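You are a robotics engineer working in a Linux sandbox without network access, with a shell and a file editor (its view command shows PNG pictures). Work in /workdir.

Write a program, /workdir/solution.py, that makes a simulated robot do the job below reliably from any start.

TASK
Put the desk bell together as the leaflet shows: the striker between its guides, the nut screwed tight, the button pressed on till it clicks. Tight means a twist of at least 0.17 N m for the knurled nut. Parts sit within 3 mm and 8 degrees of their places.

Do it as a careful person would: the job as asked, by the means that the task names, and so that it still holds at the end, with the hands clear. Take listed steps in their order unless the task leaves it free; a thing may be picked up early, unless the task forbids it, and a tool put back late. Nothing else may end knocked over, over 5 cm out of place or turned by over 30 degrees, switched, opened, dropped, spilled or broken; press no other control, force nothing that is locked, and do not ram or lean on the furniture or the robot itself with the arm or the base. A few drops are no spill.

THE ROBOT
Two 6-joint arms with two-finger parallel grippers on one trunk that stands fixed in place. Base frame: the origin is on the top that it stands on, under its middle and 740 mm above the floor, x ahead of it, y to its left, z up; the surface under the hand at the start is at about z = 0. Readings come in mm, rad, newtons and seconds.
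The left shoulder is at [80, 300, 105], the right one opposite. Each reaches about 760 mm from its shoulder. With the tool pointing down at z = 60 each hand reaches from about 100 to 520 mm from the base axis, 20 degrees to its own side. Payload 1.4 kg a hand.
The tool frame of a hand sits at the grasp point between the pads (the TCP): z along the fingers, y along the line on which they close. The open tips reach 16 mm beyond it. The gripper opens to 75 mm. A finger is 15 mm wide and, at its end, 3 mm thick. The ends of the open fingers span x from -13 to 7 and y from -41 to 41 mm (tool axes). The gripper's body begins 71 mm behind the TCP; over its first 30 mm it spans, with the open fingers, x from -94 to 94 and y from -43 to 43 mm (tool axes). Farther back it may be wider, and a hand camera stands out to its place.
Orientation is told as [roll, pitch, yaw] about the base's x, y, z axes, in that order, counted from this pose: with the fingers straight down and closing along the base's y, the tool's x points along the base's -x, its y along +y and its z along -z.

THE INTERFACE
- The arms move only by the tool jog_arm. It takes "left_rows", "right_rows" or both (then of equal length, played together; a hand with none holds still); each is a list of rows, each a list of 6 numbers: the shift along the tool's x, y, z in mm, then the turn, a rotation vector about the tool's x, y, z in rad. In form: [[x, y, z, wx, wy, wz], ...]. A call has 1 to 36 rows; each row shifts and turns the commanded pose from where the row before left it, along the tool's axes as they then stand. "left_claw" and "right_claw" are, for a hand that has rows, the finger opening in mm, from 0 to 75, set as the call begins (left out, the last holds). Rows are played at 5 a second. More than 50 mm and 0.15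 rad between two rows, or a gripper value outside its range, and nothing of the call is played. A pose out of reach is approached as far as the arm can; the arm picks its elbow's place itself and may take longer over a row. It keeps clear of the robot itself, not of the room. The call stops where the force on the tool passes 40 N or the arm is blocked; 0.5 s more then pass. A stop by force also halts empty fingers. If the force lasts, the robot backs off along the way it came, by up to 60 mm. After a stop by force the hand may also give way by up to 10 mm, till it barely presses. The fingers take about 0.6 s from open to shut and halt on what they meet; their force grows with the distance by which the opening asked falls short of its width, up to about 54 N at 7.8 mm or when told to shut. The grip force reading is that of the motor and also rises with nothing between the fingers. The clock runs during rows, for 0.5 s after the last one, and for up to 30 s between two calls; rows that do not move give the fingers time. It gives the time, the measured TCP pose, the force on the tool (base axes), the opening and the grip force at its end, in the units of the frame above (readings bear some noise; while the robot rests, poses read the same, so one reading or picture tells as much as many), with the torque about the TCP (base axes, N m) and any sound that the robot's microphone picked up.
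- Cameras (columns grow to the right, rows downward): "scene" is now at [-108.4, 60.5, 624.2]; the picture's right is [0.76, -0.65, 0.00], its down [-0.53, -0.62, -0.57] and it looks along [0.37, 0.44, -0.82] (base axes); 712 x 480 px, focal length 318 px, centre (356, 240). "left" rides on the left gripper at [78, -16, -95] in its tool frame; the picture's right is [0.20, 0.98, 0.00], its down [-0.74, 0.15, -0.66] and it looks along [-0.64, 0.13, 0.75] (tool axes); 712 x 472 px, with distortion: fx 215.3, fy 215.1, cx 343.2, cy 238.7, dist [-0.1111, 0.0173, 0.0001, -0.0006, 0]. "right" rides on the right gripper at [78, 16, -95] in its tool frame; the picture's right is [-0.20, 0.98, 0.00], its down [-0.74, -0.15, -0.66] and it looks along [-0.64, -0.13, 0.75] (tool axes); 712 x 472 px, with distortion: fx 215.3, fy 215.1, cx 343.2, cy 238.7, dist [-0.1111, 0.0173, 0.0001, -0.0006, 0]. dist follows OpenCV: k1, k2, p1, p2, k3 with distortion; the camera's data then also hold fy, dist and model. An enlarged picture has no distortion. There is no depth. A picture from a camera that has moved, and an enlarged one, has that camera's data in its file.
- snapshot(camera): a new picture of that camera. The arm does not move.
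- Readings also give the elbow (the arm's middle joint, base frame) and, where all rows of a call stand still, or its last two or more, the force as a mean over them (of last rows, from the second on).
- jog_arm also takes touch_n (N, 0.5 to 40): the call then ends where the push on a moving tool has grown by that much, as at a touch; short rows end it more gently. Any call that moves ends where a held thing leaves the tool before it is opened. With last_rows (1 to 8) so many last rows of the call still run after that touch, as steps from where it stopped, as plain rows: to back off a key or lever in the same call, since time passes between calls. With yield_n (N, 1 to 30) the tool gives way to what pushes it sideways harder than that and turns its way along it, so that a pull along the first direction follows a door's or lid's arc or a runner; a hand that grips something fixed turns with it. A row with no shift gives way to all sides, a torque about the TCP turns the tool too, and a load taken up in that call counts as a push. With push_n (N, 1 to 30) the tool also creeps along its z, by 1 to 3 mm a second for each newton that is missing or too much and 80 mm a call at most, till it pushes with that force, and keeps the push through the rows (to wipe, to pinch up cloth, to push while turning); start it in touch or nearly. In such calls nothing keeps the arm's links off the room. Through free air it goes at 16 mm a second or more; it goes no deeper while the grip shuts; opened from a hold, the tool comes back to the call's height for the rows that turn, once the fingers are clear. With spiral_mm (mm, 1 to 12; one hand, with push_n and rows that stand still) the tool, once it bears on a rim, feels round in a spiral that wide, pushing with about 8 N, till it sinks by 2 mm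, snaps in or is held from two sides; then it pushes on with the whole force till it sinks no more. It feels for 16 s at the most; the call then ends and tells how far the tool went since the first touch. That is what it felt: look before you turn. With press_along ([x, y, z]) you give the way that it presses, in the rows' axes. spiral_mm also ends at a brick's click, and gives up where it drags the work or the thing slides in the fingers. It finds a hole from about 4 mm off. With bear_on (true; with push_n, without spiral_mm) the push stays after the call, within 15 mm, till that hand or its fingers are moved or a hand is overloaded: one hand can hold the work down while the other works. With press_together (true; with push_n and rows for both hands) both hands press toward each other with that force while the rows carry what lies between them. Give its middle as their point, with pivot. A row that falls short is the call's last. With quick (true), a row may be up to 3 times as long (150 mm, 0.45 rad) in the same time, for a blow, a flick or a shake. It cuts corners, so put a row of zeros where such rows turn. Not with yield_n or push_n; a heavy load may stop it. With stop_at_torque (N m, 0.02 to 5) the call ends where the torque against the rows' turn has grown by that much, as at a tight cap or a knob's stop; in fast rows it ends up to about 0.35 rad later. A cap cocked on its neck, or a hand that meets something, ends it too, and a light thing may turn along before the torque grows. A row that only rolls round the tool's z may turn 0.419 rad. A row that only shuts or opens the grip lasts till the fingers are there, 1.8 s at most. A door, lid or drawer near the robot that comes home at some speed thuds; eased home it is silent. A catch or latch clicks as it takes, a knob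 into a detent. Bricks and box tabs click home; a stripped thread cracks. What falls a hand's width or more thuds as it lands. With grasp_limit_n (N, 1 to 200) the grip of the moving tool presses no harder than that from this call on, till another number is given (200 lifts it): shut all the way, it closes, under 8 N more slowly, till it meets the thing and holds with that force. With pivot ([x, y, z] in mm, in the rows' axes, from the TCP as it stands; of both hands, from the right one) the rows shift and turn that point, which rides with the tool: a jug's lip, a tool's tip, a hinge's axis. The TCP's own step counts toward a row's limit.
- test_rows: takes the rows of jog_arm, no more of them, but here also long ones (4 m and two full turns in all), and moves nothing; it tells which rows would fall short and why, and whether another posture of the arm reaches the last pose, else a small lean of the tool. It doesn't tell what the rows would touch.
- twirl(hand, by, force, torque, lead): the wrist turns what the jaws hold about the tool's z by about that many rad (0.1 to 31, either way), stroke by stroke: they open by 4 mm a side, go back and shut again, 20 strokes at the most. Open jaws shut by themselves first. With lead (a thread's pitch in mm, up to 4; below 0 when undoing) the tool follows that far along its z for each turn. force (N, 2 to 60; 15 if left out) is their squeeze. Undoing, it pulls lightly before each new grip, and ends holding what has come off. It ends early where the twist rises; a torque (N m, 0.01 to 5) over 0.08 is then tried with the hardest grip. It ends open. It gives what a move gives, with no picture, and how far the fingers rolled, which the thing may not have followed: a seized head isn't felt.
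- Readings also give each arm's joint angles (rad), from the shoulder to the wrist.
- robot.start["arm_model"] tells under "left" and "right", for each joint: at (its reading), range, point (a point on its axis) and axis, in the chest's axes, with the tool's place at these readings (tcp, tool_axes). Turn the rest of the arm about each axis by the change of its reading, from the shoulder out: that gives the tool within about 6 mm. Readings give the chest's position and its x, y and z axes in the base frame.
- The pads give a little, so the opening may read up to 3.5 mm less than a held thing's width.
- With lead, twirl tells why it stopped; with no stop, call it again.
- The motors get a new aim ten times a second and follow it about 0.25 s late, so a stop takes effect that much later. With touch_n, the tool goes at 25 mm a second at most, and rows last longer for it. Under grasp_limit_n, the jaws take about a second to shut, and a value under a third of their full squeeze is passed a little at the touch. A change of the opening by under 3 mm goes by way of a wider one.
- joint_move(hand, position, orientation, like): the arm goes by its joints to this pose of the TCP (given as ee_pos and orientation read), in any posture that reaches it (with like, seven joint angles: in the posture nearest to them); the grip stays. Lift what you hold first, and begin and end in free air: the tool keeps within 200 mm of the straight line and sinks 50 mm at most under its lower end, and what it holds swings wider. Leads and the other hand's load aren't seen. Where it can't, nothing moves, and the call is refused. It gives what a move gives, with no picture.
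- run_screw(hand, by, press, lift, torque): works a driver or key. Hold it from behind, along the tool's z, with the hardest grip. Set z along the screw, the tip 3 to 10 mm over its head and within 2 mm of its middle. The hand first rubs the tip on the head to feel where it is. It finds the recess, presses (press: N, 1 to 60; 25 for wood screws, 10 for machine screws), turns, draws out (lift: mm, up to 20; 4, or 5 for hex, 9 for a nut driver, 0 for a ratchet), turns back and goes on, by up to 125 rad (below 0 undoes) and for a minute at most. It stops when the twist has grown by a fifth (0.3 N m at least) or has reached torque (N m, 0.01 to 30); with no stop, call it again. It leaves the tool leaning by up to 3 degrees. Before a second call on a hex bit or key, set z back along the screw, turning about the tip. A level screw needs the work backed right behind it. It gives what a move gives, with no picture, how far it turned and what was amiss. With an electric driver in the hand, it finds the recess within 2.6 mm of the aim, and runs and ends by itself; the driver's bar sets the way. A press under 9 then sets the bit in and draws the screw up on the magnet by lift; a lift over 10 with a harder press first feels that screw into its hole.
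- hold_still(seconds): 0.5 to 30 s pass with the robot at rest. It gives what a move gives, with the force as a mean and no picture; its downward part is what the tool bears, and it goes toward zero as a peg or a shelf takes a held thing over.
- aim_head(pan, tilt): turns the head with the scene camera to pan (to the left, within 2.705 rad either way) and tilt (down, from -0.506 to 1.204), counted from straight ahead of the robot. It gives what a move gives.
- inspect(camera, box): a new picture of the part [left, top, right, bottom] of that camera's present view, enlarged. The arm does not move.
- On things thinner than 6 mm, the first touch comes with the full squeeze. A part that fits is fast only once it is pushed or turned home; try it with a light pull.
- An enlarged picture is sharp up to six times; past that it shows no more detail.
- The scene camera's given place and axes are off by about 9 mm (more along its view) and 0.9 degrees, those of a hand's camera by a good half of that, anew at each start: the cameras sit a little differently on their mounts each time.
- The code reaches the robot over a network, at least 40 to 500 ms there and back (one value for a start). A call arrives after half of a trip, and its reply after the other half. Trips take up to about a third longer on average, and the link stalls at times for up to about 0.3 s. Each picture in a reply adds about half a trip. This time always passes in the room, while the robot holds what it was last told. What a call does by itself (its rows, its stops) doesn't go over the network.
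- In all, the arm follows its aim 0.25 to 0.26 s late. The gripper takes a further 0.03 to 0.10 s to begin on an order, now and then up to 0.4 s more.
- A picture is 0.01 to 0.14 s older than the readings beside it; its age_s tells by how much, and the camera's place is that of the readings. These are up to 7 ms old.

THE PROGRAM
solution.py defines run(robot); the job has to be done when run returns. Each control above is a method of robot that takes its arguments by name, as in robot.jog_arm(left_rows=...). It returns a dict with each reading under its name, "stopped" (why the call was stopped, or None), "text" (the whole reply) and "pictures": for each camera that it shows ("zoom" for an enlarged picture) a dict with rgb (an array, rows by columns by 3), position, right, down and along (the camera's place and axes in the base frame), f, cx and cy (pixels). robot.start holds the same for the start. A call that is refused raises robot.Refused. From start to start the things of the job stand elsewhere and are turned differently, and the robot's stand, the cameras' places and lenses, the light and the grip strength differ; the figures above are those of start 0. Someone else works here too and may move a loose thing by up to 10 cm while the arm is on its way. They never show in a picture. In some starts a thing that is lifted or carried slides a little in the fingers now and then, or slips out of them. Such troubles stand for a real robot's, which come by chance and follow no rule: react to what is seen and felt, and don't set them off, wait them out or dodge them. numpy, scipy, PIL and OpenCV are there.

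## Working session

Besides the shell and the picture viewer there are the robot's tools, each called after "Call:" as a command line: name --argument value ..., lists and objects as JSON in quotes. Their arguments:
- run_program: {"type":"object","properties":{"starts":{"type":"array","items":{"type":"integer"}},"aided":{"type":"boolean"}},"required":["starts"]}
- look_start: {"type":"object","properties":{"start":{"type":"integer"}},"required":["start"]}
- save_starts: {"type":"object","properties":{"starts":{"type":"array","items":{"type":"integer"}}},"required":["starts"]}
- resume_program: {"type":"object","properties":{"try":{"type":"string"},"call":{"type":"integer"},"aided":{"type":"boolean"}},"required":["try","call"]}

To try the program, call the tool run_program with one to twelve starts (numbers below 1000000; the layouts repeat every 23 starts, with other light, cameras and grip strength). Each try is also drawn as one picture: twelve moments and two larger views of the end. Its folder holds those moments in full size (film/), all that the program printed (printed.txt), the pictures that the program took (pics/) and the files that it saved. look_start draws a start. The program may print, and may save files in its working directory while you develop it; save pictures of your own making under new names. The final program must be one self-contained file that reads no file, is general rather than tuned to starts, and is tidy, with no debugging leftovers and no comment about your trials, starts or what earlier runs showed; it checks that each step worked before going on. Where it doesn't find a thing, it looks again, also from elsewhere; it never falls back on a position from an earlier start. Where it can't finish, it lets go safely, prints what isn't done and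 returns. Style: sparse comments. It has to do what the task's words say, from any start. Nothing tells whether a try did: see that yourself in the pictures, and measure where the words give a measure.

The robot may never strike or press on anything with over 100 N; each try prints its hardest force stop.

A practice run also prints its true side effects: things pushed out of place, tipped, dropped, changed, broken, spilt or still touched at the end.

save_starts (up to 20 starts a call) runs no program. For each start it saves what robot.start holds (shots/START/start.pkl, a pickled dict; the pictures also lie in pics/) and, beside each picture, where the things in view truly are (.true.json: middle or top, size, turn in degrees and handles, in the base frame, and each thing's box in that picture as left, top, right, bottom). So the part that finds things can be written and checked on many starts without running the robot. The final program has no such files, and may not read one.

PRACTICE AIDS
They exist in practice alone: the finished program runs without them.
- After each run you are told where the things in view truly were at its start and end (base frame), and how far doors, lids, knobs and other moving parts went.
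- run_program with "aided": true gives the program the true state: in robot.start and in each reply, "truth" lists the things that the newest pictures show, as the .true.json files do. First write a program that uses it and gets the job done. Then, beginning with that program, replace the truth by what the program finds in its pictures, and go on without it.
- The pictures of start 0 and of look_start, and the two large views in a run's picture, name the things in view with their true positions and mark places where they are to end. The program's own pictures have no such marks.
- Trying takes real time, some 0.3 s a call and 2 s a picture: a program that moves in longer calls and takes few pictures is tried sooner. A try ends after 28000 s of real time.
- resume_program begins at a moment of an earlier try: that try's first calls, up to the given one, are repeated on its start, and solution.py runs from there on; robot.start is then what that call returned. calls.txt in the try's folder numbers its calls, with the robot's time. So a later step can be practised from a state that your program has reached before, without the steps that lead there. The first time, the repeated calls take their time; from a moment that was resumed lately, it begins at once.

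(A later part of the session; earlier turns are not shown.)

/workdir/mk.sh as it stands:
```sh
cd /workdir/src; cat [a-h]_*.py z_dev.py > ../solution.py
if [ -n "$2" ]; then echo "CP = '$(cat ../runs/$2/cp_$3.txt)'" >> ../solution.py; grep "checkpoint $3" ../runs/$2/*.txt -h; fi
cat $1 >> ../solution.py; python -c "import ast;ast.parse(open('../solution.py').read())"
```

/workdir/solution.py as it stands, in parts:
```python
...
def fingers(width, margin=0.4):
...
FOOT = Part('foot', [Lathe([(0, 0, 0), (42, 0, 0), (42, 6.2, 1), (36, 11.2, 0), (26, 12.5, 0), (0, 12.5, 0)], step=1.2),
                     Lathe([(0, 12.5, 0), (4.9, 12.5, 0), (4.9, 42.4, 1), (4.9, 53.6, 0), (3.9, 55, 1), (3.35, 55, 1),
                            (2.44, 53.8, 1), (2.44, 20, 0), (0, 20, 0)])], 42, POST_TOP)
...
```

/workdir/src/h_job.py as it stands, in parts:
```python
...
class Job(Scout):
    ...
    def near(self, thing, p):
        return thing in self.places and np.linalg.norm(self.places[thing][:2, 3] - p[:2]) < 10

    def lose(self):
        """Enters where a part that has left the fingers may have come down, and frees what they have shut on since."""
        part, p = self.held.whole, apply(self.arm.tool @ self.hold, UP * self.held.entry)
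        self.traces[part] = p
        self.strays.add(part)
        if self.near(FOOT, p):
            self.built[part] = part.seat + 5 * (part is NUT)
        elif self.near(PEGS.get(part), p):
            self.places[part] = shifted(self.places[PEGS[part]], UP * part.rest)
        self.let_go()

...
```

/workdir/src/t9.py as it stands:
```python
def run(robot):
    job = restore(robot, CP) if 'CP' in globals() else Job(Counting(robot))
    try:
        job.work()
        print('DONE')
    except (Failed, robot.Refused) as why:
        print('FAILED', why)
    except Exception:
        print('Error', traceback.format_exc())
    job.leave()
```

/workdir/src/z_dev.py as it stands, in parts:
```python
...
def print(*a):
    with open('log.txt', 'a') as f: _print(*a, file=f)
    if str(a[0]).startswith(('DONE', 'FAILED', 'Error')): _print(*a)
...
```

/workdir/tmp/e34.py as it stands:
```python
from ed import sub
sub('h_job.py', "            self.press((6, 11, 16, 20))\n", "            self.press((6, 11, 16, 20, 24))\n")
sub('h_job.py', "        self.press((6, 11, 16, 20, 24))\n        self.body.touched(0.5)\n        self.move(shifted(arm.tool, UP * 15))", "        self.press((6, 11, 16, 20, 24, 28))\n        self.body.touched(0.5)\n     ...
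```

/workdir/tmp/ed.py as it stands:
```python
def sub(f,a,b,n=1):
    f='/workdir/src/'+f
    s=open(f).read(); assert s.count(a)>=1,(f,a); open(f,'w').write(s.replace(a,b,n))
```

Call:
run_program --starts '[482,483,484,485,486,487,488,489,490,491,492,494]'

```text
start 482: the program ran to its end; ended at 921 s after 660 calls; force stops 0; side effects: none; picture: runs/075_start482/film.png
truly, at the start (base frame, mm): bell foot middle [430.0, 633.0, 28.0], turned 26.0 degrees; bell striker middle [342.0, 380.0, 8.0], turned 75.0 degrees; bell spacer middle [261.0, 423.0, 11.0], turned 35.0 degrees; fibre washer middle [491.0, 336.0, 16.0], turned -123.0 degrees; bell gong middle [270.0, 297.0, 14.0], turned 64.0 degrees; knurled nut middle [230.0, 161.0, 5.0], turned -53.0 degrees; bell button middle [291.0, 180.0, 6.0], turned -136.0 degrees; bell parts board middle [519.0, 378.0, 13.0], turned -123.0 degrees
truly, at the end (base frame, mm): bell foot middle [431.0, 632.0, 28.0], turned 24.0 degrees; bell striker middle [438.0, 636.0, 20.0], turned 21.0 degrees; bell spacer middle [431.0, 632.0, 28.0], turned 156.0 degrees; bell gong middle [430.0, 632.0, 31.0], turned 159.0 degrees; knurled nut middle [431.0, 632.0, 50.0], turned 144.0 degrees; bell button middle [431.0, 632.0, 75.0], turned 37.0 degrees; bell parts board middle [520.0, 379.0, 13.0], turned -124.0 degrees
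The bell is together: nut tight, button clicked home.

start 483: the program ran to its end; ended at 826 s after 609 calls; force stops 0; side effects: none; picture: runs/075_start483/film.png
truly, at the start (base frame, mm): bell foot middle [376.0, 316.0, 28.0], turned -31.0 degrees; bell striker middle [333.0, 417.0, 8.0], turned 178.0 degrees; bell spacer middle [422.0, 439.0, 11.0], turned 176.0 degrees; fibre washer middle [515.0, 464.0, 16.0], turned -131.0 degrees; bell gong middle [199.0, 180.0, 14.0], turned 120.0 degrees; bell plunger middle [581.0, 539.0, 36.0], turned -131.0 degrees; knurled nut middle [257.0, 392.0, 5.0], turned -163.0 degrees; bell button middle [155.0, 297.0, 6.0], turned 129.0 degrees; bell leaflet middle [563.0, 111.0, 133.0], turned -135.0 degrees; bell parts board middle [548.0, 502.0, 13.0], turned -131.0 degrees
truly, at the end (base frame, mm): bell foot middle [377.0, 316.0, 28.0], turned -38.0 degrees; bell striker middle [383.0, 311.0, 20.0], turned -44.0 degrees; bell spacer middle [378.0, 315.0, 28.0], turned -146.0 degrees; fibre washer middle [378.0, 315.0, 41.0], turned -3.0 degrees; bell gong middle [378.0, 315.0, 31.0], turned 106.0 degrees; bell plunger middle [377.0, 316.0, 48.0], turned 141.0 degrees; knurled nut middle [377.0, 316.0, 50.0], turned 93.0 degrees; bell button middle [377.0, 316.0, 75.0], turned -161.0 degrees; bell leaflet middle [563.0, 111.0, 133.0], turned -135.0 degrees; bell parts board middle [548.0, 502.0, 13.0], turned -131.0 degrees
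The bell is together: nut tight, button clicked home.

start 484: the program ran to its end; ended at 588 s after 444 calls; force stops 0; side effects: none; picture: runs/075_start484/film.png
truly, at the start (base frame, mm): bell foot middle [280.0, 373.0, 28.0], turned -81.0 degrees; bell striker middle [419.0, 412.0, 8.0], turned 60.0 degrees; bell spacer middle [530.0, 391.0, 11.0], turned -171.0 degrees; bell gong middle [242.0, 221.0, 14.0], turned 153.0 degrees; knurled nut middle [311.0, 278.0, 5.0], turned -50.0 degrees; bell button middle [144.0, 317.0, 6.0], turned -152.0 degrees; bell parts board middle [534.0, 515.0, 13.0], turned -152.0 degrees
truly, at the end (base frame, mm): bell foot middle [279.0, 373.0, 28.0], turned -83.0 degrees; bell gong middle [279.0, 372.0, 31.0], turned -83.0 degrees; knurled nut middle [279.0, 373.0, 50.0], turned 43.0 degrees; bell button middle [279.0, 373.0, 75.0], turned -75.0 degrees; bell parts board middle [535.0, 515.0, 13.0], turned -152.0 degrees; bell leaflet middle [606.0, 225.0, 133.0], turned -130.0 degrees
The bell is together: nut tight, button clicked home.

start 485: the program ran to its end; ended at 977 s after 560 calls; force stops 0; side effects: none; picture: runs/075_start485/film.png
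truly, at the start (base frame, mm): bell foot middle [413.0, 333.0, 28.0], turned 160.0 degrees; bell striker middle [418.0, 502.0, 8.0], turned -34.0 degrees; bell spacer middle [273.0, 352.0, 11.0], turned 157.0 degrees; bell gong middle [307.0, 270.0, 14.0], turned -77.0 degrees; bell plunger middle [581.0, 480.0, 36.0], turned -155.0 degrees; knurled nut middle [230.0, 397.0, 5.0], turned -108.0 degrees; bell button middle [128.0, 243.0, 6.0], turned -107.0 degrees; bell parts board middle [536.0, 460.0, 13.0], turned -155.0 degrees
truly, at the end (base frame, mm): bell foot middle [406.0, 333.0, 28.0], turned 155.0 degrees; bell striker middle [399.0, 336.0, 20.0], turned 149.0 degrees; bell spacer middle [406.0, 333.0, 28.0], turned -156.0 degrees; bell gong middle [405.0, 333.0, 31.0], turned -99.0 degrees; bell plunger middle [406.0, 333.0, 48.0], turned -82.0 degrees; knurled nut middle [406.0, 333.0, 50.0], turned 152.0 degrees; bell button middle [407.0, 333.0, 75.0], turned 128.0 degrees; bell leaflet middle [563.0, 134.0, 133.0], turned -130.0 degrees; bell parts board middle [536.0, 460.0, 13.0], turned -155.0 degrees
The bell is together: nut tight, button clicked home.

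start 486: the program ran to its end; ended at 847 s after 521 calls; force stops 0; side effects: none; picture: runs/075_start486/film.png
truly, at the start (base frame, mm): bell foot middle [350.0, 391.0, 28.0], turned -56.0 degrees; bell striker middle [315.0, 533.0, 8.0], turned -163.0 degrees; bell spacer middle [429.0, 475.0, 11.0], turned 80.0 degrees; bell gong middle [239.0, 451.0, 14.0], turned 44.0 degrees; knurled nut middle [269.0, 256.0, 5.0], turned -170.0 degrees; bell button middle [171.0, 179.0, 6.0], turned 106.0 degrees; bell parts board middle [540.0, 473.0, 13.0], turned -124.0 degrees
truly, at the end (base frame, mm): bell foot middle [348.0, 390.0, 28.0], turned -60.0 degrees; bell gong middle [348.0, 390.0, 31.0], turned -152.0 degrees; bell plunger middle [348.0, 390.0, 48.0], turned -56.0 degrees; knurled nut middle [348.0, 390.0, 50.0], turned 112.0 degrees; bell button middle [348.0, 390.0, 75.0], turned 54.0 degrees; bell leaflet middle [587.0, 264.0, 133.0], turned -129.0 degrees; bell parts board middle [540.0, 473.0, 13.0], turned -124.0 degrees
The bell is together: nut tight, button clicked home.

start 487: the program ran to its end; ended at 700 s after 574 calls; force stops 0; side effects: none; picture: runs/075_start487/film.png
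truly, at the start (base frame, mm): bell foot middle [406.0, 314.0, 28.0], turned 146.0 degrees; bell striker middle [445.0, 419.0, 8.0], turned -57.0 degrees; bell spacer middle [330.0, 610.0, 11.0], turned 2.0 degrees; bell gong middle [266.0, 244.0, 14.0], turned -13.0 degrees; bell button middle [109.0, 219.0, 6.0], turned 23.0 degrees; bell leaflet middle [631.0, 203.0, 133.0], turned -133.0 degrees; bell parts board middle [557.0, 476.0, 13.0], turned -118.0 degrees
truly, at the end (base frame, mm): bell foot middle [405.0, 314.0, 28.0], turned 140.0 degrees; bell striker middle [399.0, 319.0, 20.0], turned 134.0 degrees; bell spacer middle [405.0, 314.0, 28.0], turned 18.0 degrees; bell gong middle [405.0, 314.0, 31.0], turned -15.0 degrees; knurled nut middle [405.0, 314.0, 50.0], turned -46.0 degrees; bell button middle [405.0, 315.0, 75.0], turned 139.0 degrees; bell leaflet middle [631.0, 203.0, 133.0], turned -133.0 degrees; bell parts board middle [561.0, 478.0, 13.0], turned -120.0 degrees
The bell is together: nut tight, button clicked home.

start 488: the program ran to its end; ended at 654 s after 492 calls; force stops 0; side effects: none; picture: runs/075_start488/film.png
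truly, at the start (base frame, mm): bell foot middle [257.0, 363.0, 28.0], turned -12.0 degrees; bell striker middle [418.0, 524.0, 8.0], turned 160.0 degrees; bell spacer middle [468.0, 331.0, 11.0], turned -111.0 degrees; fibre washer middle [541.0, 447.0, 16.0], turned -112.0 degrees; bell gong middle [394.0, 283.0, 14.0], turned -27.0 degrees; knurled nut middle [209.0, 231.0, 5.0], turned -144.0 degrees; bell button middle [137.0, 335.0, 6.0], turned 11.0 degrees; bell parts board middle [559.0, 494.0, 13.0], turned -112.0 degrees
truly, at the end (base frame, mm): bell foot middle [256.0, 363.0, 28.0], turned -14.0 degrees; bell striker middle [263.0, 361.0, 20.0], turned -15.0 degrees; bell gong middle [256.0, 364.0, 31.0], turned 64.0 degrees; knurled nut middle [256.0, 363.0, 50.0], turned -50.0 degrees; bell button middle [257.0, 364.0, 75.0], turned 75.0 degrees; bell parts board middle [558.0, 493.0, 13.0], turned -111.0 degrees; bell leaflet middle [607.0, 212.0, 133.0], turned -121.0 degrees
The bell is together: nut tight, button clicked home.

start 489: the program ran to its end; ended at 632 s after 449 calls; force stops 0; side effects: none; picture: runs/075_start489/film.png
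truly, at the start (base frame, mm): bell foot middle [262.0, 364.0, 28.0], turned 149.0 degrees; bell striker middle [441.0, 408.0, 8.0], turned 125.0 degrees; bell spacer middle [336.0, 428.0, 11.0], turned -52.0 degrees; fibre washer middle [478.0, 504.0, 16.0], turned -102.0 degrees; bell gong middle [416.0, 307.0, 14.0], turned 150.0 degrees; bell plunger middle [500.0, 601.0, 36.0], turned -102.0 degrees; knurled nut middle [300.0, 237.0, 5.0], turned -137.0 degrees; bell button middle [154.0, 204.0, 6.0], turned -72.0 degrees; bell leaflet middle [553.0, 121.0, 133.0], turned -132.0 degrees; bell parts board middle [488.0, 553.0, 13.0], turned -102.0 degrees
truly, at the end (base frame, mm): bell foot middle [262.0, 365.0, 28.0], turned 147.0 degrees; bell striker middle [256.0, 369.0, 20.0], turned 146.0 degrees; bell spacer middle [261.0, 365.0, 28.0], turned -154.0 degrees; fibre washer middle [262.0, 365.0, 41.0], turned 178.0 degrees; bell gong middle [262.0, 365.0, 31.0], turned 66.0 degrees; bell plunger middle [261.0, 365.0, 48.0], turned 171.0 degrees; knurled nut middle [262.0, 365.0, 50.0], turned 139.0 degrees; bell button middle [261.0, 365.0, 75.0], turned -149.0 degrees; bell parts board middle [489.0, 553.0, 13.0], turned -103.0 degrees; bell leaflet middle [553.0, 121.0, 133.0], turned -132.0 degrees
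The bell is together: nut tight, button clicked home.

start 490: the program ran to its end; ended at 837 s after 680 calls; force stops 0; side effects: none; picture: runs/075_start490/film.png
truly, at the start (base frame, mm): bell foot middle [290.0, 346.0, 28.0], turned -85.0 degrees; bell striker middle [271.0, 460.0, 8.0], turned 160.0 degrees; bell spacer middle [484.0, 540.0, 11.0], turned -20.0 degrees; fibre washer middle [441.0, 347.0, 16.0], turned -118.0 degrees; bell gong middle [238.0, 207.0, 14.0], turned 8.0 degrees; bell plunger middle [488.0, 434.0, 36.0], turned -118.0 degrees; knurled nut middle [171.0, 108.0, 5.0], turned -104.0 degrees; bell button middle [162.0, 189.0, 6.0], turned -135.0 degrees; bell parts board middle [464.0, 391.0, 13.0], turned -118.0 degrees; bell leaflet middle [490.0, 101.0, 133.0], turned -125.0 degrees
truly, at the end (base frame, mm): bell foot middle [315.0, 408.0, 28.0], turned -91.0 degrees; bell striker middle [315.0, 400.0, 20.0], turned -97.0 degrees; bell spacer middle [315.0, 408.0, 28.0], turned 19.0 degrees; fibre washer middle [315.0, 408.0, 41.0], turned 18.0 degrees; bell gong middle [315.0, 408.0, 31.0], turned -180.0 degrees; bell plunger middle [314.0, 408.0, 48.0], turned -34.0 degrees; knurled nut middle [315.0, 408.0, 50.0], turned 87.0 degrees; bell button middle [314.0, 408.0, 75.0], turned 170.0 degrees; bell parts board middle [465.0, 390.0, 13.0], turned -118.0 degrees; bell leaflet middle [490.0, 101.0, 133.0], turned -125.0 degrees
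The bell is together: nut tight, button clicked home.

start 491: the program ran to its end; ended at 956 s after 700 calls; force stops 0; side effects: none; picture: runs/075_start491/film.png
truly, at the start (base frame, mm): bell foot middle [221.0, 127.0, 28.0], turned 98.0 degrees; bell striker middle [299.0, 369.0, 8.0], turned 177.0 degrees; bell spacer middle [363.0, 449.0, 11.0], turned -25.0 degrees; fibre washer middle [310.0, 279.0, 16.0], turned -153.0 degrees; bell gong middle [148.0, 241.0, 14.0], turned 55.0 degrees; bell plunger middle [398.0, 325.0, 36.0], turned -153.0 degrees; knurled nut middle [115.0, 70.0, 5.0], turned 23.0 degrees; bell button middle [-8.0, 249.0, 6.0], turned -35.0 degrees; bell parts board middle [354.0, 302.0, 13.0], turned -153.0 degrees; bell leaflet middle [357.0, -45.0, 133.0], turned -147.0 degrees
truly, at the end (base frame, mm): bell foot middle [220.0, 129.0, 28.0], turned 95.0 degrees; bell striker middle [220.0, 137.0, 20.0], turned 93.0 degrees; bell spacer middle [220.0, 129.0, 28.0], turned 178.0 degrees; fibre washer middle [221.0, 129.0, 41.0], turned 63.0 degrees; bell gong middle [221.0, 129.0, 31.0], turned -83.0 degrees; bell plunger middle [221.0, 129.0, 48.0], turned 68.0 degrees; knurled nut middle [220.0, 129.0, 50.0], turned -53.0 degrees; bell button middle [221.0, 129.0, 75.0], turned -67.0 degrees; bell leaflet middle [357.0, -45.0, 133.0], turned -147.0 degrees; bell parts board middle [355.0, 302.0, 13.0], turned -153.0 degrees
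The bell is together: nut tight, button clicked home.

start 492: the program ran to its end; ended at 766 s after 525 calls; force stops 0; side effects: none; picture: runs/075_start492/film.png
truly, at the start (base frame, mm): bell foot middle [200.0, 138.0, 28.0], turned 132.0 degrees; bell spacer middle [318.0, 335.0, 11.0], turned -152.0 degrees; fibre washer middle [384.0, 278.0, 16.0], turned -132.0 degrees; bell gong middle [287.0, 236.0, 14.0], turned -117.0 degrees; bell plunger middle [450.0, 352.0, 36.0], turned -132.0 degrees; knurled nut middle [147.0, 216.0, 5.0], turned -34.0 degrees; bell button middle [107.0, 28.0, 6.0], turned 168.0 degrees; bell parts board middle [417.0, 315.0, 13.0], turned -132.0 degrees; bell leaflet middle [368.0, -33.0, 133.0], turned -138.0 degrees
truly, at the end (base frame, mm): bell foot middle [211.0, 122.0, 28.0], turned 132.0 degrees; bell spacer middle [211.0, 122.0, 28.0], turned -132.0 degrees; fibre washer middle [211.0, 122.0, 41.0], turned -92.0 degrees; bell gong middle [211.0, 122.0, 31.0], turned -71.0 degrees; bell plunger middle [211.0, 122.0, 48.0], turned 86.0 degrees; knurled nut middle [211.0, 122.0, 50.0], turned 168.0 degrees; bell button middle [211.0, 122.0, 75.0], turned -70.0 degrees; bell leaflet middle [368.0, -33.0, 133.0], turned -138.0 degrees; bell parts board middle [419.0, 316.0, 13.0], turned -132.0 degrees
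The bell is together: nut tight, button clicked home.

start 494: the program ran to its end; ended at 861 s after 597 calls; force stops 0; side effects: none; picture: runs/075_start494/film.png
truly, at the start (base frame, mm): bell foot middle [421.0, 333.0, 28.0], turned -166.0 degrees; bell striker middle [278.0, 403.0, 8.0], turned -177.0 degrees; bell spacer middle [422.0, 522.0, 11.0], turned -174.0 degrees; bell gong middle [289.0, 193.0, 14.0], turned 55.0 degrees; bell plunger middle [625.0, 449.0, 36.0], turned -168.0 degrees; knurled nut middle [212.0, 389.0, 5.0], turned -33.0 degrees; bell button middle [166.0, 196.0, 6.0], turned -71.0 degrees; bell leaflet middle [470.0, 96.0, 133.0], turned -129.0 degrees; bell parts board middle [577.0, 440.0, 13.0], turned -168.0 degrees
truly, at the end (base frame, mm): bell foot middle [417.0, 333.0, 28.0], turned -172.0 degrees; bell striker middle [410.0, 332.0, 20.0], turned -177.0 degrees; bell spacer middle [417.0, 333.0, 28.0], turned -166.0 degrees; bell gong middle [417.0, 333.0, 31.0], turned 142.0 degrees; bell plunger middle [417.0, 333.0, 48.0], turned 126.0 degrees; knurled nut middle [417.0, 333.0, 50.0], turned -145.0 degrees; bell button middle [418.0, 332.0, 75.0], turned 23.0 degrees; bell leaflet middle [470.0, 96.0, 133.0], turned -129.0 degrees; bell parts board middle [577.0, 440.0, 13.0], turned -168.0 degrees
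The bell is together: nut tight, button clicked home.
```

```bash
cd /workdir && ls runs/075_start482 && head -c 1500 runs/075_start482/calls.txt && echo && tail -5 runs/075_start482/calls.txt | cut -c1-400; for d in runs/075_start*; do echo $d $(grep -aoi "thud\|snap[a-z]*\|click[a-z]*\|crack[a-z]*\|stopped[^,]*\|leant on\|left the" $d/calls.txt | sort | uniq -c | tr '\n' ' '); done
```

```text
calls.txt
film
film.png
pics
printed.txt
solution.py
1 1.3 s aim_head
2 1.4 s snapshot
3 7.6 s jog_arm
4 8.4 s joint_move
5 10.9 s jog_arm
6 11.8 s joint_move
7 13.2 s jog_arm
8 14.1 s joint_move
9 15.2 s aim_head
10 15.4 s snapshot
11 18.3 s inspect
12 18.6 s inspect
13 18.9 s inspect
14 20.6 s inspect
15 22.6 s inspect
16 24.0 s inspect
17 25.4 s inspect
18 27.1 s inspect
19 28.8 s inspect
20 30.4 s inspect
21 31.1 s inspect
22 31.9 s inspect
23 33.0 s inspect
24 34.1 s inspect
25 35.0 s inspect
26 35.3 s inspect
27 36.0 s inspect
28 37.0 s inspect
29 37.8 s inspect
30 38.3 s inspect
31 43.7 s jog_arm
32 44.5 s joint_move
33 44.7 s inspect
34 45.0 s inspect
35 48.2 s jog_arm
36 49.0 s joint_move
37 49.1 s inspect
38 51.8 s jog_arm
39 52.7 s joint_move
40 52.9 s inspect
41 55.1 s jog_arm
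42 56.0 s joint_move
43 56.1 s inspect
44 60.1 s jog_arm
45 61.0 s joint_move
46 61.1 s inspect
47 64.5 s jog_arm
48 65.3 s joint_move
49 65.4 s inspect
50 68.1 s jog_arm
51 69.0 s joint_move
52 69.1 s inspect
53 70.6 s jog_arm
54 73.9 s jog_arm
55 74.7 s joint_move
56 74.9 s inspect
57 79.0 s jog_arm
58 79.8 s joint_move
59 80.0 s inspect
60 81.4 s jog_arm
61 82.2 s joint_move
62 82.4 s inspect
63 83.8 s jog_arm
64 84.6 s joint_move
65 84.8 s inspect
66 86.1 s jog_arm
67 86.3 s inspect
68 87.7 s jog_arm
69 87.8 s inspect
70 89.2 s jog_arm
71 89.3 s inspect
72 90.9 s jog_arm
73 92.3 s jog_arm
74 93.8 s jog_arm
75 95.3 s jog_arm
76 95.4 s inspect
77 98.4 s jog_arm
78 98.5 s inspect
79 100.3 s jog_arm
80 101.1 s joint_move
81 101.2 s inspect
82 
656 912.9 s jog_arm
657 913.7 s joint_move
658 913.9 s inspect
659 920.0 s jog_arm
660 920.9 s joint_move
runs/075_start482 2 snapshot
runs/075_start483 2 snapshot
runs/075_start484 2 snapshot
runs/075_start485 2 snapshot
runs/075_start486 2 snapshot
runs/075_start487 2 snapshot
runs/075_start488 2 snapshot
runs/075_start489 2 snapshot
runs/075_start490 4 snapshot
runs/075_start491 2 snapshot
runs/075_start492 2 snapshot
runs/075_start494 2 snapshot
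```

View /workdir/runs/075_start484/film.png

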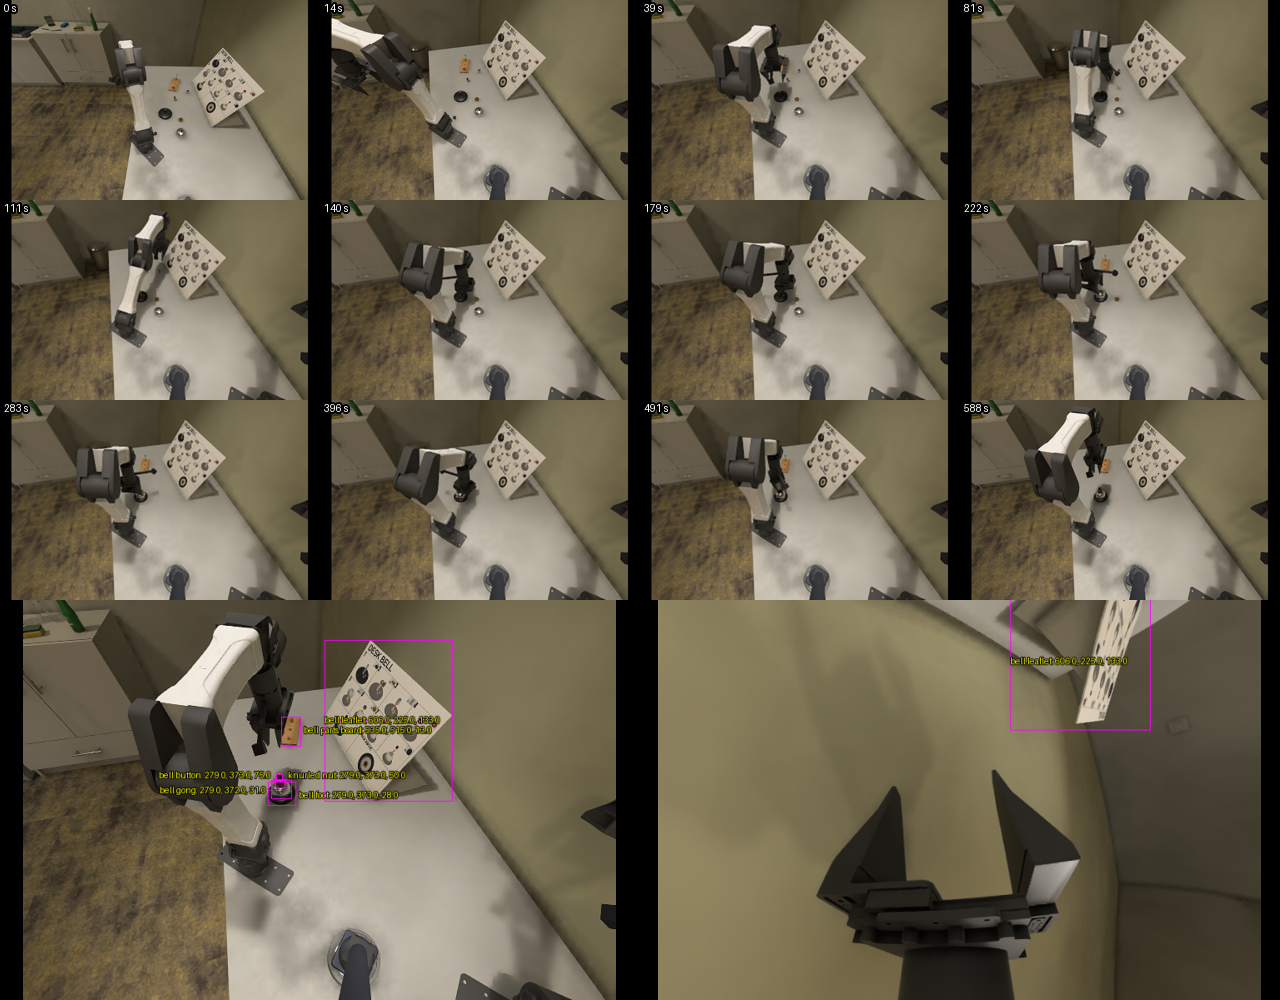

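```bash
cd /workdir && cp solution.py tmp/final_v2.py && cat > tmp/e35.py <<'EOF'
from ed import sub
sub('h_job.py', "        self.traces[part] = p\n        self.strays.add(part)\n        if self.near(FOOT, p):", "        print(f'The {part.name} has slipped out of the fingers.')\n        self.traces[part] = p\n        self.strays.add(part)\n        if self.near(FOOT, p):")
EOF
./py tmp/e35.py && sh mk.sh t9.py && cat src/g_scout.py src/f_eye.py
```

```text
def grounded(C, T, point, height):
    """The upright pose of a thing seen at T from the camera at C, put where its point is that high."""
    eye, W = C[:3, 3], upright(yaw=yaw_of(C @ T))
    ray = apply(C @ T, point) - eye
    return shifted(W, eye + ray * (height - eye[2]) / ray[2] - apply(W, point))


def bright_rod(light, allowed):
    """Score and pose of the best bright streak with a collar in a plan view of the table, at a pixel to the mm."""
    def mean(image, length, width, x, y=0):
        return np.roll(cv2.blur(image, (length, width)), (-y, -x), (0, 1))

    n, best = len(light) // 2, (0, None)
    for a in np.arange(60) * PI / 60:
        L, where = (cv2.warpAffine(m, cv2.getRotationMatrix2D((n, n), np.degrees(a), 1), m.shape) for m in (light, allowed))
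        ridge = np.maximum(cv2.morphologyEx(L, cv2.MORPH_TOPHAT, np.ones((5, 1))) - 0.01, 0)
        ridge = cv2.dilate(ridge / (ridge + 0.06), np.ones((2, 1)))
        across, along = (g / (g + 0.04) for d in (0, 1) for g in [abs(cv2.Sobel(L, -1, d, 1 - d, scale=1 / 8))])
        sides, ends = cv2.dilate(across, np.ones((3, 1))), cv2.dilate(along, np.ones((1, 3)))
        for s in (1, -1):
            S = np.minimum(mean(ridge, 17, 1, -34 * s), mean(ridge, 17, 1, -16 * s))
            S -= np.maximum(mean(ridge, 11, 1, -55 * s) / 2, mean(ridge, 11, 1, 21 * s) / 4)
            for k in (1, -1):
                S += 0.2 * (mean(sides, 7, 1, 0, 5 * k) + mean(ends, 1, 9, 5 * k)) - 0.35 * mean(across, 31, 3, -25 * s, 8 * k)
            S *= where * np.roll(where, 40 * s, 1)
            y, x = np.unravel_index(S.argmax(), S.shape)
            if S[y, x] > best[0]:
                best = S[y, x], upright(yaw=a) @ upright([x - n, y - n, 0], PI * (s < 0))
    return best


class Scout(Eye):
    """Finds things on the table: with the head's camera first, then with the hand's."""

    def station(self, azimuth, radius, yaw=0.0):
        """A tool pose high over the table, leaning outward."""
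        out = np.array([np.cos(azimuth), np.sin(azimuth), 0])
        return pose(rot(0.3 * np.cross(out, UP)) @ rot(UP * (azimuth + yaw)) @ DOWN, np.r_[self.chain.base, 200] + radius * out)

    def head_picture(self):
        self.arm.take(self.robot.aim_head(pan=0.55, tilt=0.95))
        return self.robot.snapshot(camera='scene')['pictures']['scene']

    def find_leaflet(self, picture):
        view, C = View(picture), camera_pose(picture)
        spots = np.array([(x, y, 0.0) for x in range(0, 900, 18) for y in range(-550, 900, 18) if 280 < np.hypot(x, y) < 950])
        poses, found = np.tile(np.eye(4), (len(spots), 1, 1)), []
        poses[:, :3, 3] = spots
        for turn in np.arange(-3.1, 0, 0.05):
            poses[:, :3, :3] = Rot.from_rotvec(np.outer(np.arctan2(spots[:, 1], spots[:, 0]) + turn, UP)).as_matrix()
            seen = inv(C) @ poses
            scores = view.score(LEAFLET[0].P, LEAFLET[0].D, seen, 3)
            found += [(scores[i], seen[i]) for i in np.argsort(-scores)[:2]]
        T, share = view.find(LEAFLET, [T for _, T in sorted(found, key=lambda c: -c[0])[:16]], 0, lean=0.015, spin=0.05)
        self.note('leaflet', view, [(LEAFLET, T)], share, grounded(C, T, LEAFLET_EDGE, 0)[:2, 3])
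        if share > 0.45:
            self.room.leaflet = shifted(grounded(C, T, LEAFLET_EDGE, 0), self.bias)

    def hidden(self, eye, P, margin=0):
        """Whether these points lie behind the leaflet, or behind the slit between the fingers."""
        rays, slit = np.linspace(eye, P, 60), apply(self.arm.tool, [(6, 0, 10), (6, 0, -60)])
        X = rays.reshape(-1, 3)
        return ((self.room.to_leaflet(X) < margin) | (to_segment(X, *slit) < 8)).reshape(rays.shape[:-1]).any(0)

    def tiles(self, camera, lens, C, step, zoom, far):
        """Enlarged pictures of the table within the arm's reach, each with the points of a grid that it is taken for."""
        grid = np.array([(x, y, 0.0) for x in range(-130, 650, step) for y in range(-420, 460, step) if np.hypot(x, y) < 660])
        grid[:, :2] += self.chain.base
        X, size = apply(inv(C), grid), np.array(lens['rgb'].shape[1::-1])
        u, distance = through(lens, X), np.linalg.norm(X, axis=1)
        half = step / 2 + max(15, min(part.radius for part in self.missing()),
                              *(part.reach for part in self.missing() if part.whole in self.strays))
        box = np.array([(x, y, z) for x in (-half, half) for y in (-half, half) for z in (0, 55)])
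        keep = (distance < far) & (X[:, 2] > 0.5 * distance) & ((u > 0) & (u < size)).all(1)
        keep &= [not self.hidden(C[:3, 3], p + box[::2]).all() for p in grid]
        grid, tile = grid[keep], (u[keep] * zoom / size).astype(int) @ [1, 100]
        for points in (grid[tile == k] for k in np.unique(tile)):
            yield self.arm.picture(apply(inv(C), (points[:, None] + box).reshape(-1, 3)), camera, lens), points

    def spot(self, part, view, C, points, span, least=0.55):
        """Places near these points where the picture shows the part's outline and colour, as (share, part, pose)."""
        if part in FALLS[PLUNGER]:
            yield from self.spot_rod(part, view, C, points, span)
            return
        solids = self.stack() if part is FOOT else [SOCKET] + part.showing if part is PLUNGER else part.solids
        back, level = inv(C), part.rest + part.middle[2]
        stray, lying = part.whole in self.strays, not part.round and part is not STRIKER
        yaws = np.arange(0, 2 * PI, 5 / part.reach) if lying else [0]
        guesses = [back @ upright(p + UP * part.rest, yaw) for p in points for yaw in yaws]
        for T in view.seek(solids[:1] if part is STRIKER else solids, guesses, span, best=5, k=2, least=0.08):
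            T = back @ grounded(C, T, part.middle, level)
            if part is STRIKER:
                T = by_hammer(view, T)
            elif lying:
                T = view.seek(solids, [T @ upright(yaw=a * yaws[1] / 3) for a in range(-3, 4)], 4, best=1, k=2)[0]
            T, share = view.refine(solids, T, lean=0.02, spin=1e-3 if part.round else 0.1, reaches=(4, 3, 2, 2))
            W, u = grounded(C, T, part.middle, level), view.draw(solids, T)[1]
            whole = len(u) > 0.9 * len(outline(solids, inv(T)[:3, 3])[0])
            size = np.linalg.norm((W - C)[:3, 3]) / np.linalg.norm(T[:3, 3])
            if stray and share > least and whole: self.note('match', view, [(solids, T)], NAME[id(part)], share, W[:3, 3], whole, size, np.array(view.colours(u)))
            sized = abs(size - 0.98) < 0.08 + 0.04 * stray
            if share > least and whole and sized and not self.hidden(C[:3, 3], apply(W, part.middle)):
                share -= 0 if has_colour(part, *view.colours(u)) else 0.13 if stray else 1
                if share > least and not self.blank(W):
                    # On its head the button fits the upright outline too; only its bore tells them apart.
                    yield share + 0.08 * (part is FALLS[BUTTON][1]), part, W

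    def spot_rod(self, part, view, C, points, span):
        """The same for the lying plunger, whose outline is lost in its shine."""
        middle = (np.min(points, 0) + np.max(points, 0)) / 2
        n = int(np.linalg.norm(points - middle, axis=1).max() + span) + 65
        P = np.dstack([*np.meshgrid(*[np.arange(-n, n + 1)] * 2), np.full((2 * n + 1, 2 * n + 1), 3)]) + middle
        u, coarse = np.float32(view.pixel(apply(inv(C), P))), P[::4, ::4]
        free = ~self.hidden(C[:3, 3], coarse, 8) & (np.linalg.norm(coarse[:, :, None] - points, axis=3).min(2) < span + 45)
        free &= np.minimum(np.linalg.norm(coarse, axis=2), np.linalg.norm(coarse[..., :2] - self.chain.base, axis=2)) > 70
        allowed = cv2.resize(np.uint8(free), P.shape[:2]) & ((u > 0) & (u < view.size - 1)).all(2)
        light = cv2.GaussianBlur(view.img[..., 0], (0, 0), 0.3 * view.f / np.linalg.norm(middle - C[:3, 3]))
        plan = cv2.remap(light, u, None, cv2.INTER_LINEAR, borderMode=cv2.BORDER_REPLICATE)
        score, W = bright_rod(np.log(plan + 0.5), allowed)
        if score > 0.65:
            guesses = [inv(C) @ shifted(W, middle) @ upright(yaw=a) for a in (-0.04, 0, 0.04)]
            T, share = view.find(part.solids, guesses, 2.5, k=2, lean=0.02, spin=0.1, reaches=(4, 3, 2, 2))
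            self.note('rod', view, [(part.solids, T)], score, share, (C @ T)[:3, 3], np.degrees(yaw_of(C @ T)))
            W = grounded(C, T, part.middle, part.middle[2])
            if score + share > 1.28 and not self.blank(W):
                yield (score + share) / 2, part, W

    def blank(self, W):
        """Whether close looks have twice shown nothing at this place."""
        return sum(np.linalg.norm(W[:2, 3] - p[:2]) < 20 for p in self.blanks) > 1

    def scan(self, camera, lens, C, step, zoom, far, bias):
        """Enters the missing parts that this camera sees."""
        found = []
        for view, points in self.tiles(camera, lens, C, step, zoom, far) if self.missing() else ():
            found += [match for part in self.missing() for match in self.spot(part, view, C, points, 0.7 * step)]
        for _, part, W in sorted(found, key=lambda c: -c[0]):
            W = shifted(W, bias)
            apart = all(np.linalg.norm((W - V)[:2, 3]) > self.berth(part, other) for other, V in self.places.items())
            if apart and not self.found(part.whole):
                self.places[part] = W
                self.unsure.add(part)
                self.note('found', None, None, camera, NAME[id(part)], _, W[:3, 3], np.degrees(yaw_of(W)))

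    def berth(self, part, other):
        """How near to another thing's axis a part can be."""
        if part.whole not in self.strays:
            return other.radius + part.radius
        return 3 + (other.radius if other is not FOOT else GONG.radius if GONG in self.built else 9)

    def found(self, part):
        return next((form for form in self.places if form.whole is part), None)

    def missing(self):
        """The parts without a place, in each way that they may stand or lie."""
        forms = []
        for part in [FOOT] + ORDER:
            if not self.found(part) and part not in self.built and not (self.held and self.held.whole is part):
                forms += [part] * (PEGS.get(part) not in self.places) + FALLS.get(part, []) * (part in self.strays)
        return forms

    def search_with_head(self):
        if self.room.leaflet is None:
            self.find_leaflet(self.head_picture())
        for azimuth, radius in ((-self.arm.links[0], 230), (1.75, 230), (1.75, 340)):
            self.travel(self.station(azimuth, radius))
        picture = self.head_picture()
        self.find_leaflet(picture)
        self.scan('scene', picture, camera_pose(picture), 70, 7, 1200, self.bias)

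    def search_with_hand(self, wanted):
        for azimuth, yaw in ((-0.2, 1.57), (0.6, 1.57), (-1.2, 1.57), (1.2, -1.57), (0.0, -1.57), (-0.7, 0.0), (0.4, 0.0)):
            if all(map(self.found, wanted)):
                break
            T = self.station(azimuth, 200, yaw)
            self.spread(5)
            if self.room.free(self.chain.solve(T), load=self.load()):
                self.travel(T)
                self.scan('left', self.arm.lens, self.arm.camera, 40, 4, 420, np.zeros(3))

    def search_round(self, part, p):
        for yaw, lean in ((0, 0.1), (1.3, 0.1), (-1.3, 0.1), (0, -0.3), (0, 0.5)):
            self.spread(5)
            T = self.vantage(p, part, 125, yaw, lean)
            if T is not None:
                self.travel(T)
                self.scan('left', self.arm.lens, self.arm.camera, 40, 4, 330, np.zeros(3))
            if self.found(part):
                break

    def locate(self, part):
        """The part as it stands or lies. It is looked for where it last was, then everywhere, then as a fallen one."""
        if not self.found(part) and part in self.traces:
            self.search_round(part, self.traces[part])
        if not self.found(part):
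            self.search_with_head()
            self.search_with_hand([part])
        if not self.found(part) and part in FALLS and part not in self.strays:
            self.strays.add(part)
            return self.locate(part)
        if not self.found(part):
            raise Failed(f'the {part.name} is not to be found')
        return self.found(part)


def corners(part, margin):
    ring = np.array([(np.cos(a), np.sin(a), 0) for a in np.arange(8) * PI / 4]) * (part.reach + margin)
    return np.r_[ring, ring * (0.5 if part is FOOT else 1) + UP * (part.height + margin / 2)]


def by_hammer(view, T):
    """The striker's pose, given its ring's, turned to where the picture shows its hammer."""
    yaws = np.arange(48) * PI / 24
    hammer = outline(STRIKER.solids[1:], inv(T)[:3, 3])
    scores = view.score(*hammer, np.array([T @ upright(rot(a * UP) @ HAMMER - HAMMER) for a in yaws]), 2)
    return T @ upright(yaw=yaws[scores.argmax()])


class Eye:
    """Close looks with the hand's camera: at a part where it stands, at the bell, at what the hand holds."""

    def __init__(self, robot):
        self.robot, self.arm = robot, Arm(robot)
        self.body, self.chain, self.room = self.arm.body, self.arm.chain, Room(self.arm)
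        self.places, self.built, self.strays = self.room.places, self.room.built, self.room.strays
        self.unsure, self.traces, self.bias, self.taken = set(), {}, np.zeros(3), {}
        self.gauged, self.done, self.blanks, self.axis = False, [], [], UP
        self.grip, self.looks, self.clear = None, 0, 0.0
        self.yaws, self.votes = np.arange(360) * PI / 180, np.zeros(360)

    @property
    def held(self):
        return self.grip and self.grip.part

    @property
    def hold(self):
        return self.grip.pose

    def empty(self):
        return self.arm.width < max(self.grip.width - 4, 1)

    def load(self):
        """Points round what the hand holds, in the tool's frame."""
        return apply(self.hold, np.r_[corners(self.held, 0), [np.zeros(3)]]) if self.held else np.zeros((0, 3))

    def spread(self, opening):
        if not self.held and abs(opening - self.arm.width) > 1.5:
            self.arm.grip(opening, 2)

    def travel(self, T):
        if self.arm.adrift:
            self.arm.rest()
        if not self.arm.follow(self.room.way(T, self.load())) and np.linalg.norm((self.arm.tool - T)[:3, 3]) > 8:
            raise Again('the arm was stopped on its way')

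    def in_the_way(self):
        tool = inv(self.body.mount)
        return [(fingers(self.arm.width), tool)] + ([(self.held.solids, tool @ self.hold)] if self.held else [])

    def stack(self, without=None):
        """The bell so far; its loose parts lie off its axis and give no edges."""
        solids = list(FOOT.solids)
        for part, height in self.built.items():
            if part is not without:
                fast = part is NUT and NUT in self.done
                solids += [tube(NUT.radius, 9.6, 5.13, height)] if fast else [Screen(s, height) for s in part.solids]
        return solids

    def on_bell(self, height, yaw=0.0):
        return self.places[FOOT] @ upright(UP * height, yaw)

    def gauge_fingers(self):
        T = inv(self.body.mount)
        view = self.arm.picture(apply(T, [(x, y, z) for x, z in ((0, 28), (15, -40), (-35, -15)) for y in (-60, 60)]))
        solids = fingers(self.arm.width, -0.15)
        guesses = at_depths(T, TIP, np.arange(0.79, 1.22, 0.015))
        T, share = view.find(solids, guesses, 16, best=6, lean=0.006, spin=0.006, reaches=(10, 6, 4, 3, 2, 2))
        self.note('fingers', view, [(solids, T)], share, (inv(T) @ inv(self.body.seat))[:3, 3])
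        if share < 0.55:
            raise Again('the fingers are not to be made out')
        self.body.seat, self.gauged = inv(T), True

    def frame(self, part, doubt):
        points = corners(part, doubt + 4)
        if part is FOOT and PLUNGER in self.built:
            points = np.r_[points, corners(BUTTON, doubt + 4) + UP * BUTTON.seat]
        points = apply(inv(self.arm.camera) @ self.places[part], points)
        if self.held:
            points = np.r_[points, apply(inv(self.body.mount) @ self.hold, corners(self.held, 4))]
        return self.arm.picture(points)

    def sight(self, part, doubt=3.0, view=None):
        """Looks for a part within doubt mm of where it should be, and corrects its place and the arm's model."""
        view, arm, body = view or self.frame(part, doubt), self.arm, self.body
        W, hiding, first = self.places[part], self.in_the_way(), not body.sightings
        T = inv(arm.camera) @ W
        spread = 0.01 + 0.6 * doubt / np.linalg.norm(T[:3, 3]) + 0.08 * first
        scales = 1 + 0.022 * np.arange(-round(spread / 0.022), round(spread / 0.022) + 1)
        turns = [0] if part.round or doubt < 5 else np.arange(-2, 3) * 2.4 / part.reach
        guesses = [G for a in turns for G in at_depths(T @ upright(yaw=a), part.middle, scales)]
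        solids = self.stack() if part is FOOT else part.showing
        stray = part.whole in self.strays
        lean = 0.1 if first else 0.02 if part in (FOOT, PLUNGER) or stray else 0.004
        T, share = view.find(solids, guesses, doubt, hiding, lean=lean, spin=1e-3 if part.round else 0.1,
                             reaches=(12, 8, 5, 3, 2, 2) if first else (6, 4, 3, 2, 2))
        point = POST_TOP * UP if part is FOOT else part.middle * UP
        seen = apply(T, point)
        ok = share > (0.3 if part in FALLS[PLUNGER] else 0.4)
        if ok:
            depth_error = 0.003 if part is FOOT else 0.008 if part is part.whole else 0.02
            facts = arm.q, arm.aim, seen, point[2], depth_error, T[:3, 2] if part is FOOT else None
            ok = body.thing is part and body.learn(*facts)
            if not ok:
                p = apply(arm.camera, seen) - point
                raised = stray and p[2] > 4
                level = p[2] if raised else 0 if stray or part is FOOT else W[2, 3]
                body.expect(part, np.r_[p[:2], level], 50, 2 if raised else 0.2)
                ok = body.learn(*facts)
            if not ok and part is FOOT and share > 0.65:
                body.unsettle()
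                ok = body.learn(*facts)
        if ok:
            self.places[part] = upright(body.x[27:], yaw_of(W if part.round else arm.camera @ T))
            if part in self.unsure:
                self.correct(part, (self.places[part] - W)[:3, 3] * [1, 1, 0])
            if part is FOOT and not self.built:
                self.vote(view, T, np.linalg.norm((self.places[part] - W)[:2, 3]) > 8)
        else:
            body.thing = None
        self.note(part.name, view, [(solids + ([GUIDES] if part is FOOT else []), T @ upright(yaw=yaw_of(self.places[part]) - yaw_of(arm.camera @ T)), hiding)], share, ok,
                  self.places[part][:3, 3], np.degrees(yaw_of(self.places[part])), 'moved', (self.places[part] - W)[:3, 3], 'sur', getattr(body, 'surprise', 0),
                  'scale', np.linalg.norm(apply(inv(arm.camera), self.places[part][:3, 3] + point)) / np.linalg.norm(seen))
        return ok

    def correct(self, part, shift):
        """What was seen only from afar is off in the same way as this part was."""
        self.unsure.remove(part)
        self.bias += shift
        for other in self.unsure & set(self.places):
            self.places[other] = shifted(self.places[other], shift)
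        if self.room.leaflet is not None:
            self.room.leaflet = shifted(self.room.leaflet, shift)

    def vote(self, view, T, anew):
        """Adds this picture's evidence for the guides' direction."""
        T = T @ upright(yaw=-yaw_of(self.arm.camera @ T))
        votes = view.score(GUIDES.P, GUIDES.D, np.array([T @ upright(yaw=a) for a in self.yaws]), 1)
        self.votes = self.votes * (not anew) + votes - np.median(votes)
        k = self.votes.argmax()
        a, b, c = self.votes[[k - 1, k, (k + 1) % 360]]
        self.places[FOOT] = upright(self.places[FOOT][:3, 3], self.yaws[k] + 0.5 * (a - c) / (a - 2 * b + c) * PI / 180)

    def vantage(self, p, part, height, yaw, lean):
        """A tool pose with the fingertips that high from which the camera sees a part at p well, or None."""
        height += max(self.held.tips, 0) + 10 if self.held else 0
        R = (upright(yaw=self.chain.polar(p)[1] + PI + yaw) @ inv(in_hand(lean, 0)))[:3, :3]
        T = pose(R, np.r_[p[:2], height] - R @ TIP - 0.3 * (height - 50) * unit(R[:, 0] * [1, 1, 0]))
        for out in (0, 25, 50):
            links = self.room.raised(T, 0, out)
            if links is not None and self.room.free(links, [part], self.load()):
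                return self.chain.fk(links)

    def between_pads(self, hold):
        """The nearest pose that the shut pads leave to a part."""
        point, axis = apply(hold, self.grip.point), hold[:3, 2]
        return shifted(turned(hold, np.cross(axis, unit(axis * [1, 0, 1])), point), [0, -point[1], 0])

    def fit_in_hand(self, view, wide):
        """The held part's pose in a picture and the share of its outline seen; a wide fit allows for a slide and a swing."""
        def merit(fit):
            moves = [inv(tool @ H) @ fit[0] for H in holds]
            costs = [np.linalg.norm((apply(D, point) - point) * [0.03, 0.03, 0.008]) + 0.5 * lean_of(D) for D in moves]
            return fit[1] - min(0.3, *costs)

        part, tool, point = self.held, inv(self.body.mount), self.grip.point
        hiding, holds = self.in_the_way()[:1], [self.hold, self.between_pads(self.hold)]
        if FOOT in self.places:
            hiding.append((self.stack(), inv(self.arm.camera) @ self.places[FOOT]))
        guesses = [G for H in holds for G in at_depths(tool @ H, point, (0.98, 1, 1.02))]
        if wide:
            guesses += [tool @ shifted(turned(holds[1], [0, a, 0], apply(holds[1], point)), [x, 0, z])
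                        for a in np.arange(-4, 5) * 0.13 for x in (-5, 0, 5) for z in (-10, -5, 0, 5, 10)]
        freedom = dict(hiding=hiding, lean=0.02 + 0.06 * wide, spin=1e-3 if part.round else 0.05)
        likely = view.seek(part.solids, guesses, 2.5 + wide, hiding, 3 + 5 * wide)
        fits = [view.refine(part.solids, T, **freedom) for T in likely]
        fits += [view.refine(part.solids, tool @ H, reaches=(3, 2, 2), **freedom) for H in holds]
        fits = [fit for fit in fits if abs(apply(self.body.mount @ fit[0], point)[1]) < 1.3] or [(tool @ self.hold, 0.0)]
        if part is PLUNGER or not part.round:
            step = [0.004, 0, 0] if part.round else [0, 0, 0.015]
            for T in (max(fits, key=merit)[0], tool @ self.hold):
                fits.append(view.refine(part.solids, view.swivel(part.solids, T, point, step), **freedom))
        return max(fits, key=merit)

    def look_in_hand(self, view=None, wide=False):
        """Corrects the held part's pose in the hand, looking closer and wider where it seems to have slid."""
        part, tool, point, own = self.held, inv(self.body.mount), self.grip.point, view is None
        view = view or self.arm.picture(apply(tool @ self.hold, corners(part, 18 if wide else 6.5)))
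        T, share = self.fit_in_hand(view, wide)
        D = inv(tool @ self.hold) @ T
        was, now = apply(tool @ self.hold, point), apply(T, point)
        scale = np.linalg.norm(was) / np.linalg.norm(now)
        self.note('held ' + part.name + ' wide' * wide, view, [(part.solids, T, self.in_the_way()[:1])], share, 'd', apply(D, point) - point, np.degrees(rotvec(D[:3, :3])), 'y', apply(self.body.mount @ T, point)[1], 'scale', scale)
        slid = np.linalg.norm(now * scale - was) > 0.8 or np.linalg.norm(rotvec(D[:3, :3])) > 0.035
        if not wide and (share < max(0.45, 0.78 * self.clear) or slid and not own):
            self.arm.pause()
            return not self.empty() and self.look_in_hand(wide=own)
        if share < 0.35:
            return False
        self.looks, self.clear = 1 if slid else min(self.looks + 1, 3), max(self.clear, share)
        self.grip.pose = self.body.mount @ at_depths(T, point, [scale ** (self.looks / (self.looks + 1)) if not wide else 1])[0]
        return True

    def look_on_bell(self, part, view, heights):
        """How high a part sits on the post and how it is turned against the guides; None where it isn't seen there."""
        F = inv(self.arm.camera) @ self.places[FOOT]
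        hiding = self.in_the_way() + [(self.stack(part), F)]
        guesses, stray = [F @ upright(UP * z) for z in heights], part in self.strays
        if stray and part is STRIKER:
            guesses = [by_hammer(view, view.find(part.solids[:1], guesses, 1.5, hiding)[0])]
        T, share = view.find(part.solids, guesses, 1.5, hiding, lean=0.02 + 0.05 * stray, spin=1e-3 if part.round else 0.05)
        eye, mark = inv(F)[:3, 3], part.middle * UP if part is not STRIKER else 4 * UP
        ray = apply(inv(F) @ T, mark) - eye
        nearest = eye - ray * (eye[:2] @ ray[:2]) / (ray[:2] @ ray[:2])
        self.note('on bell ' + part.name, view, [(part.solids, T, hiding)], share, nearest - mark, (inv(F) @ T)[:3, 3], np.degrees(rotvec((inv(F) @ T)[:3, :3])))
        if share > 0.35 + 0.2 * stray and np.linalg.norm(nearest[:2]) < 2 and np.linalg.norm((inv(F) @ T)[:2, 3]) < 4:
            return nearest[2] - mark[2], yaw_of(inv(F) @ T)
```

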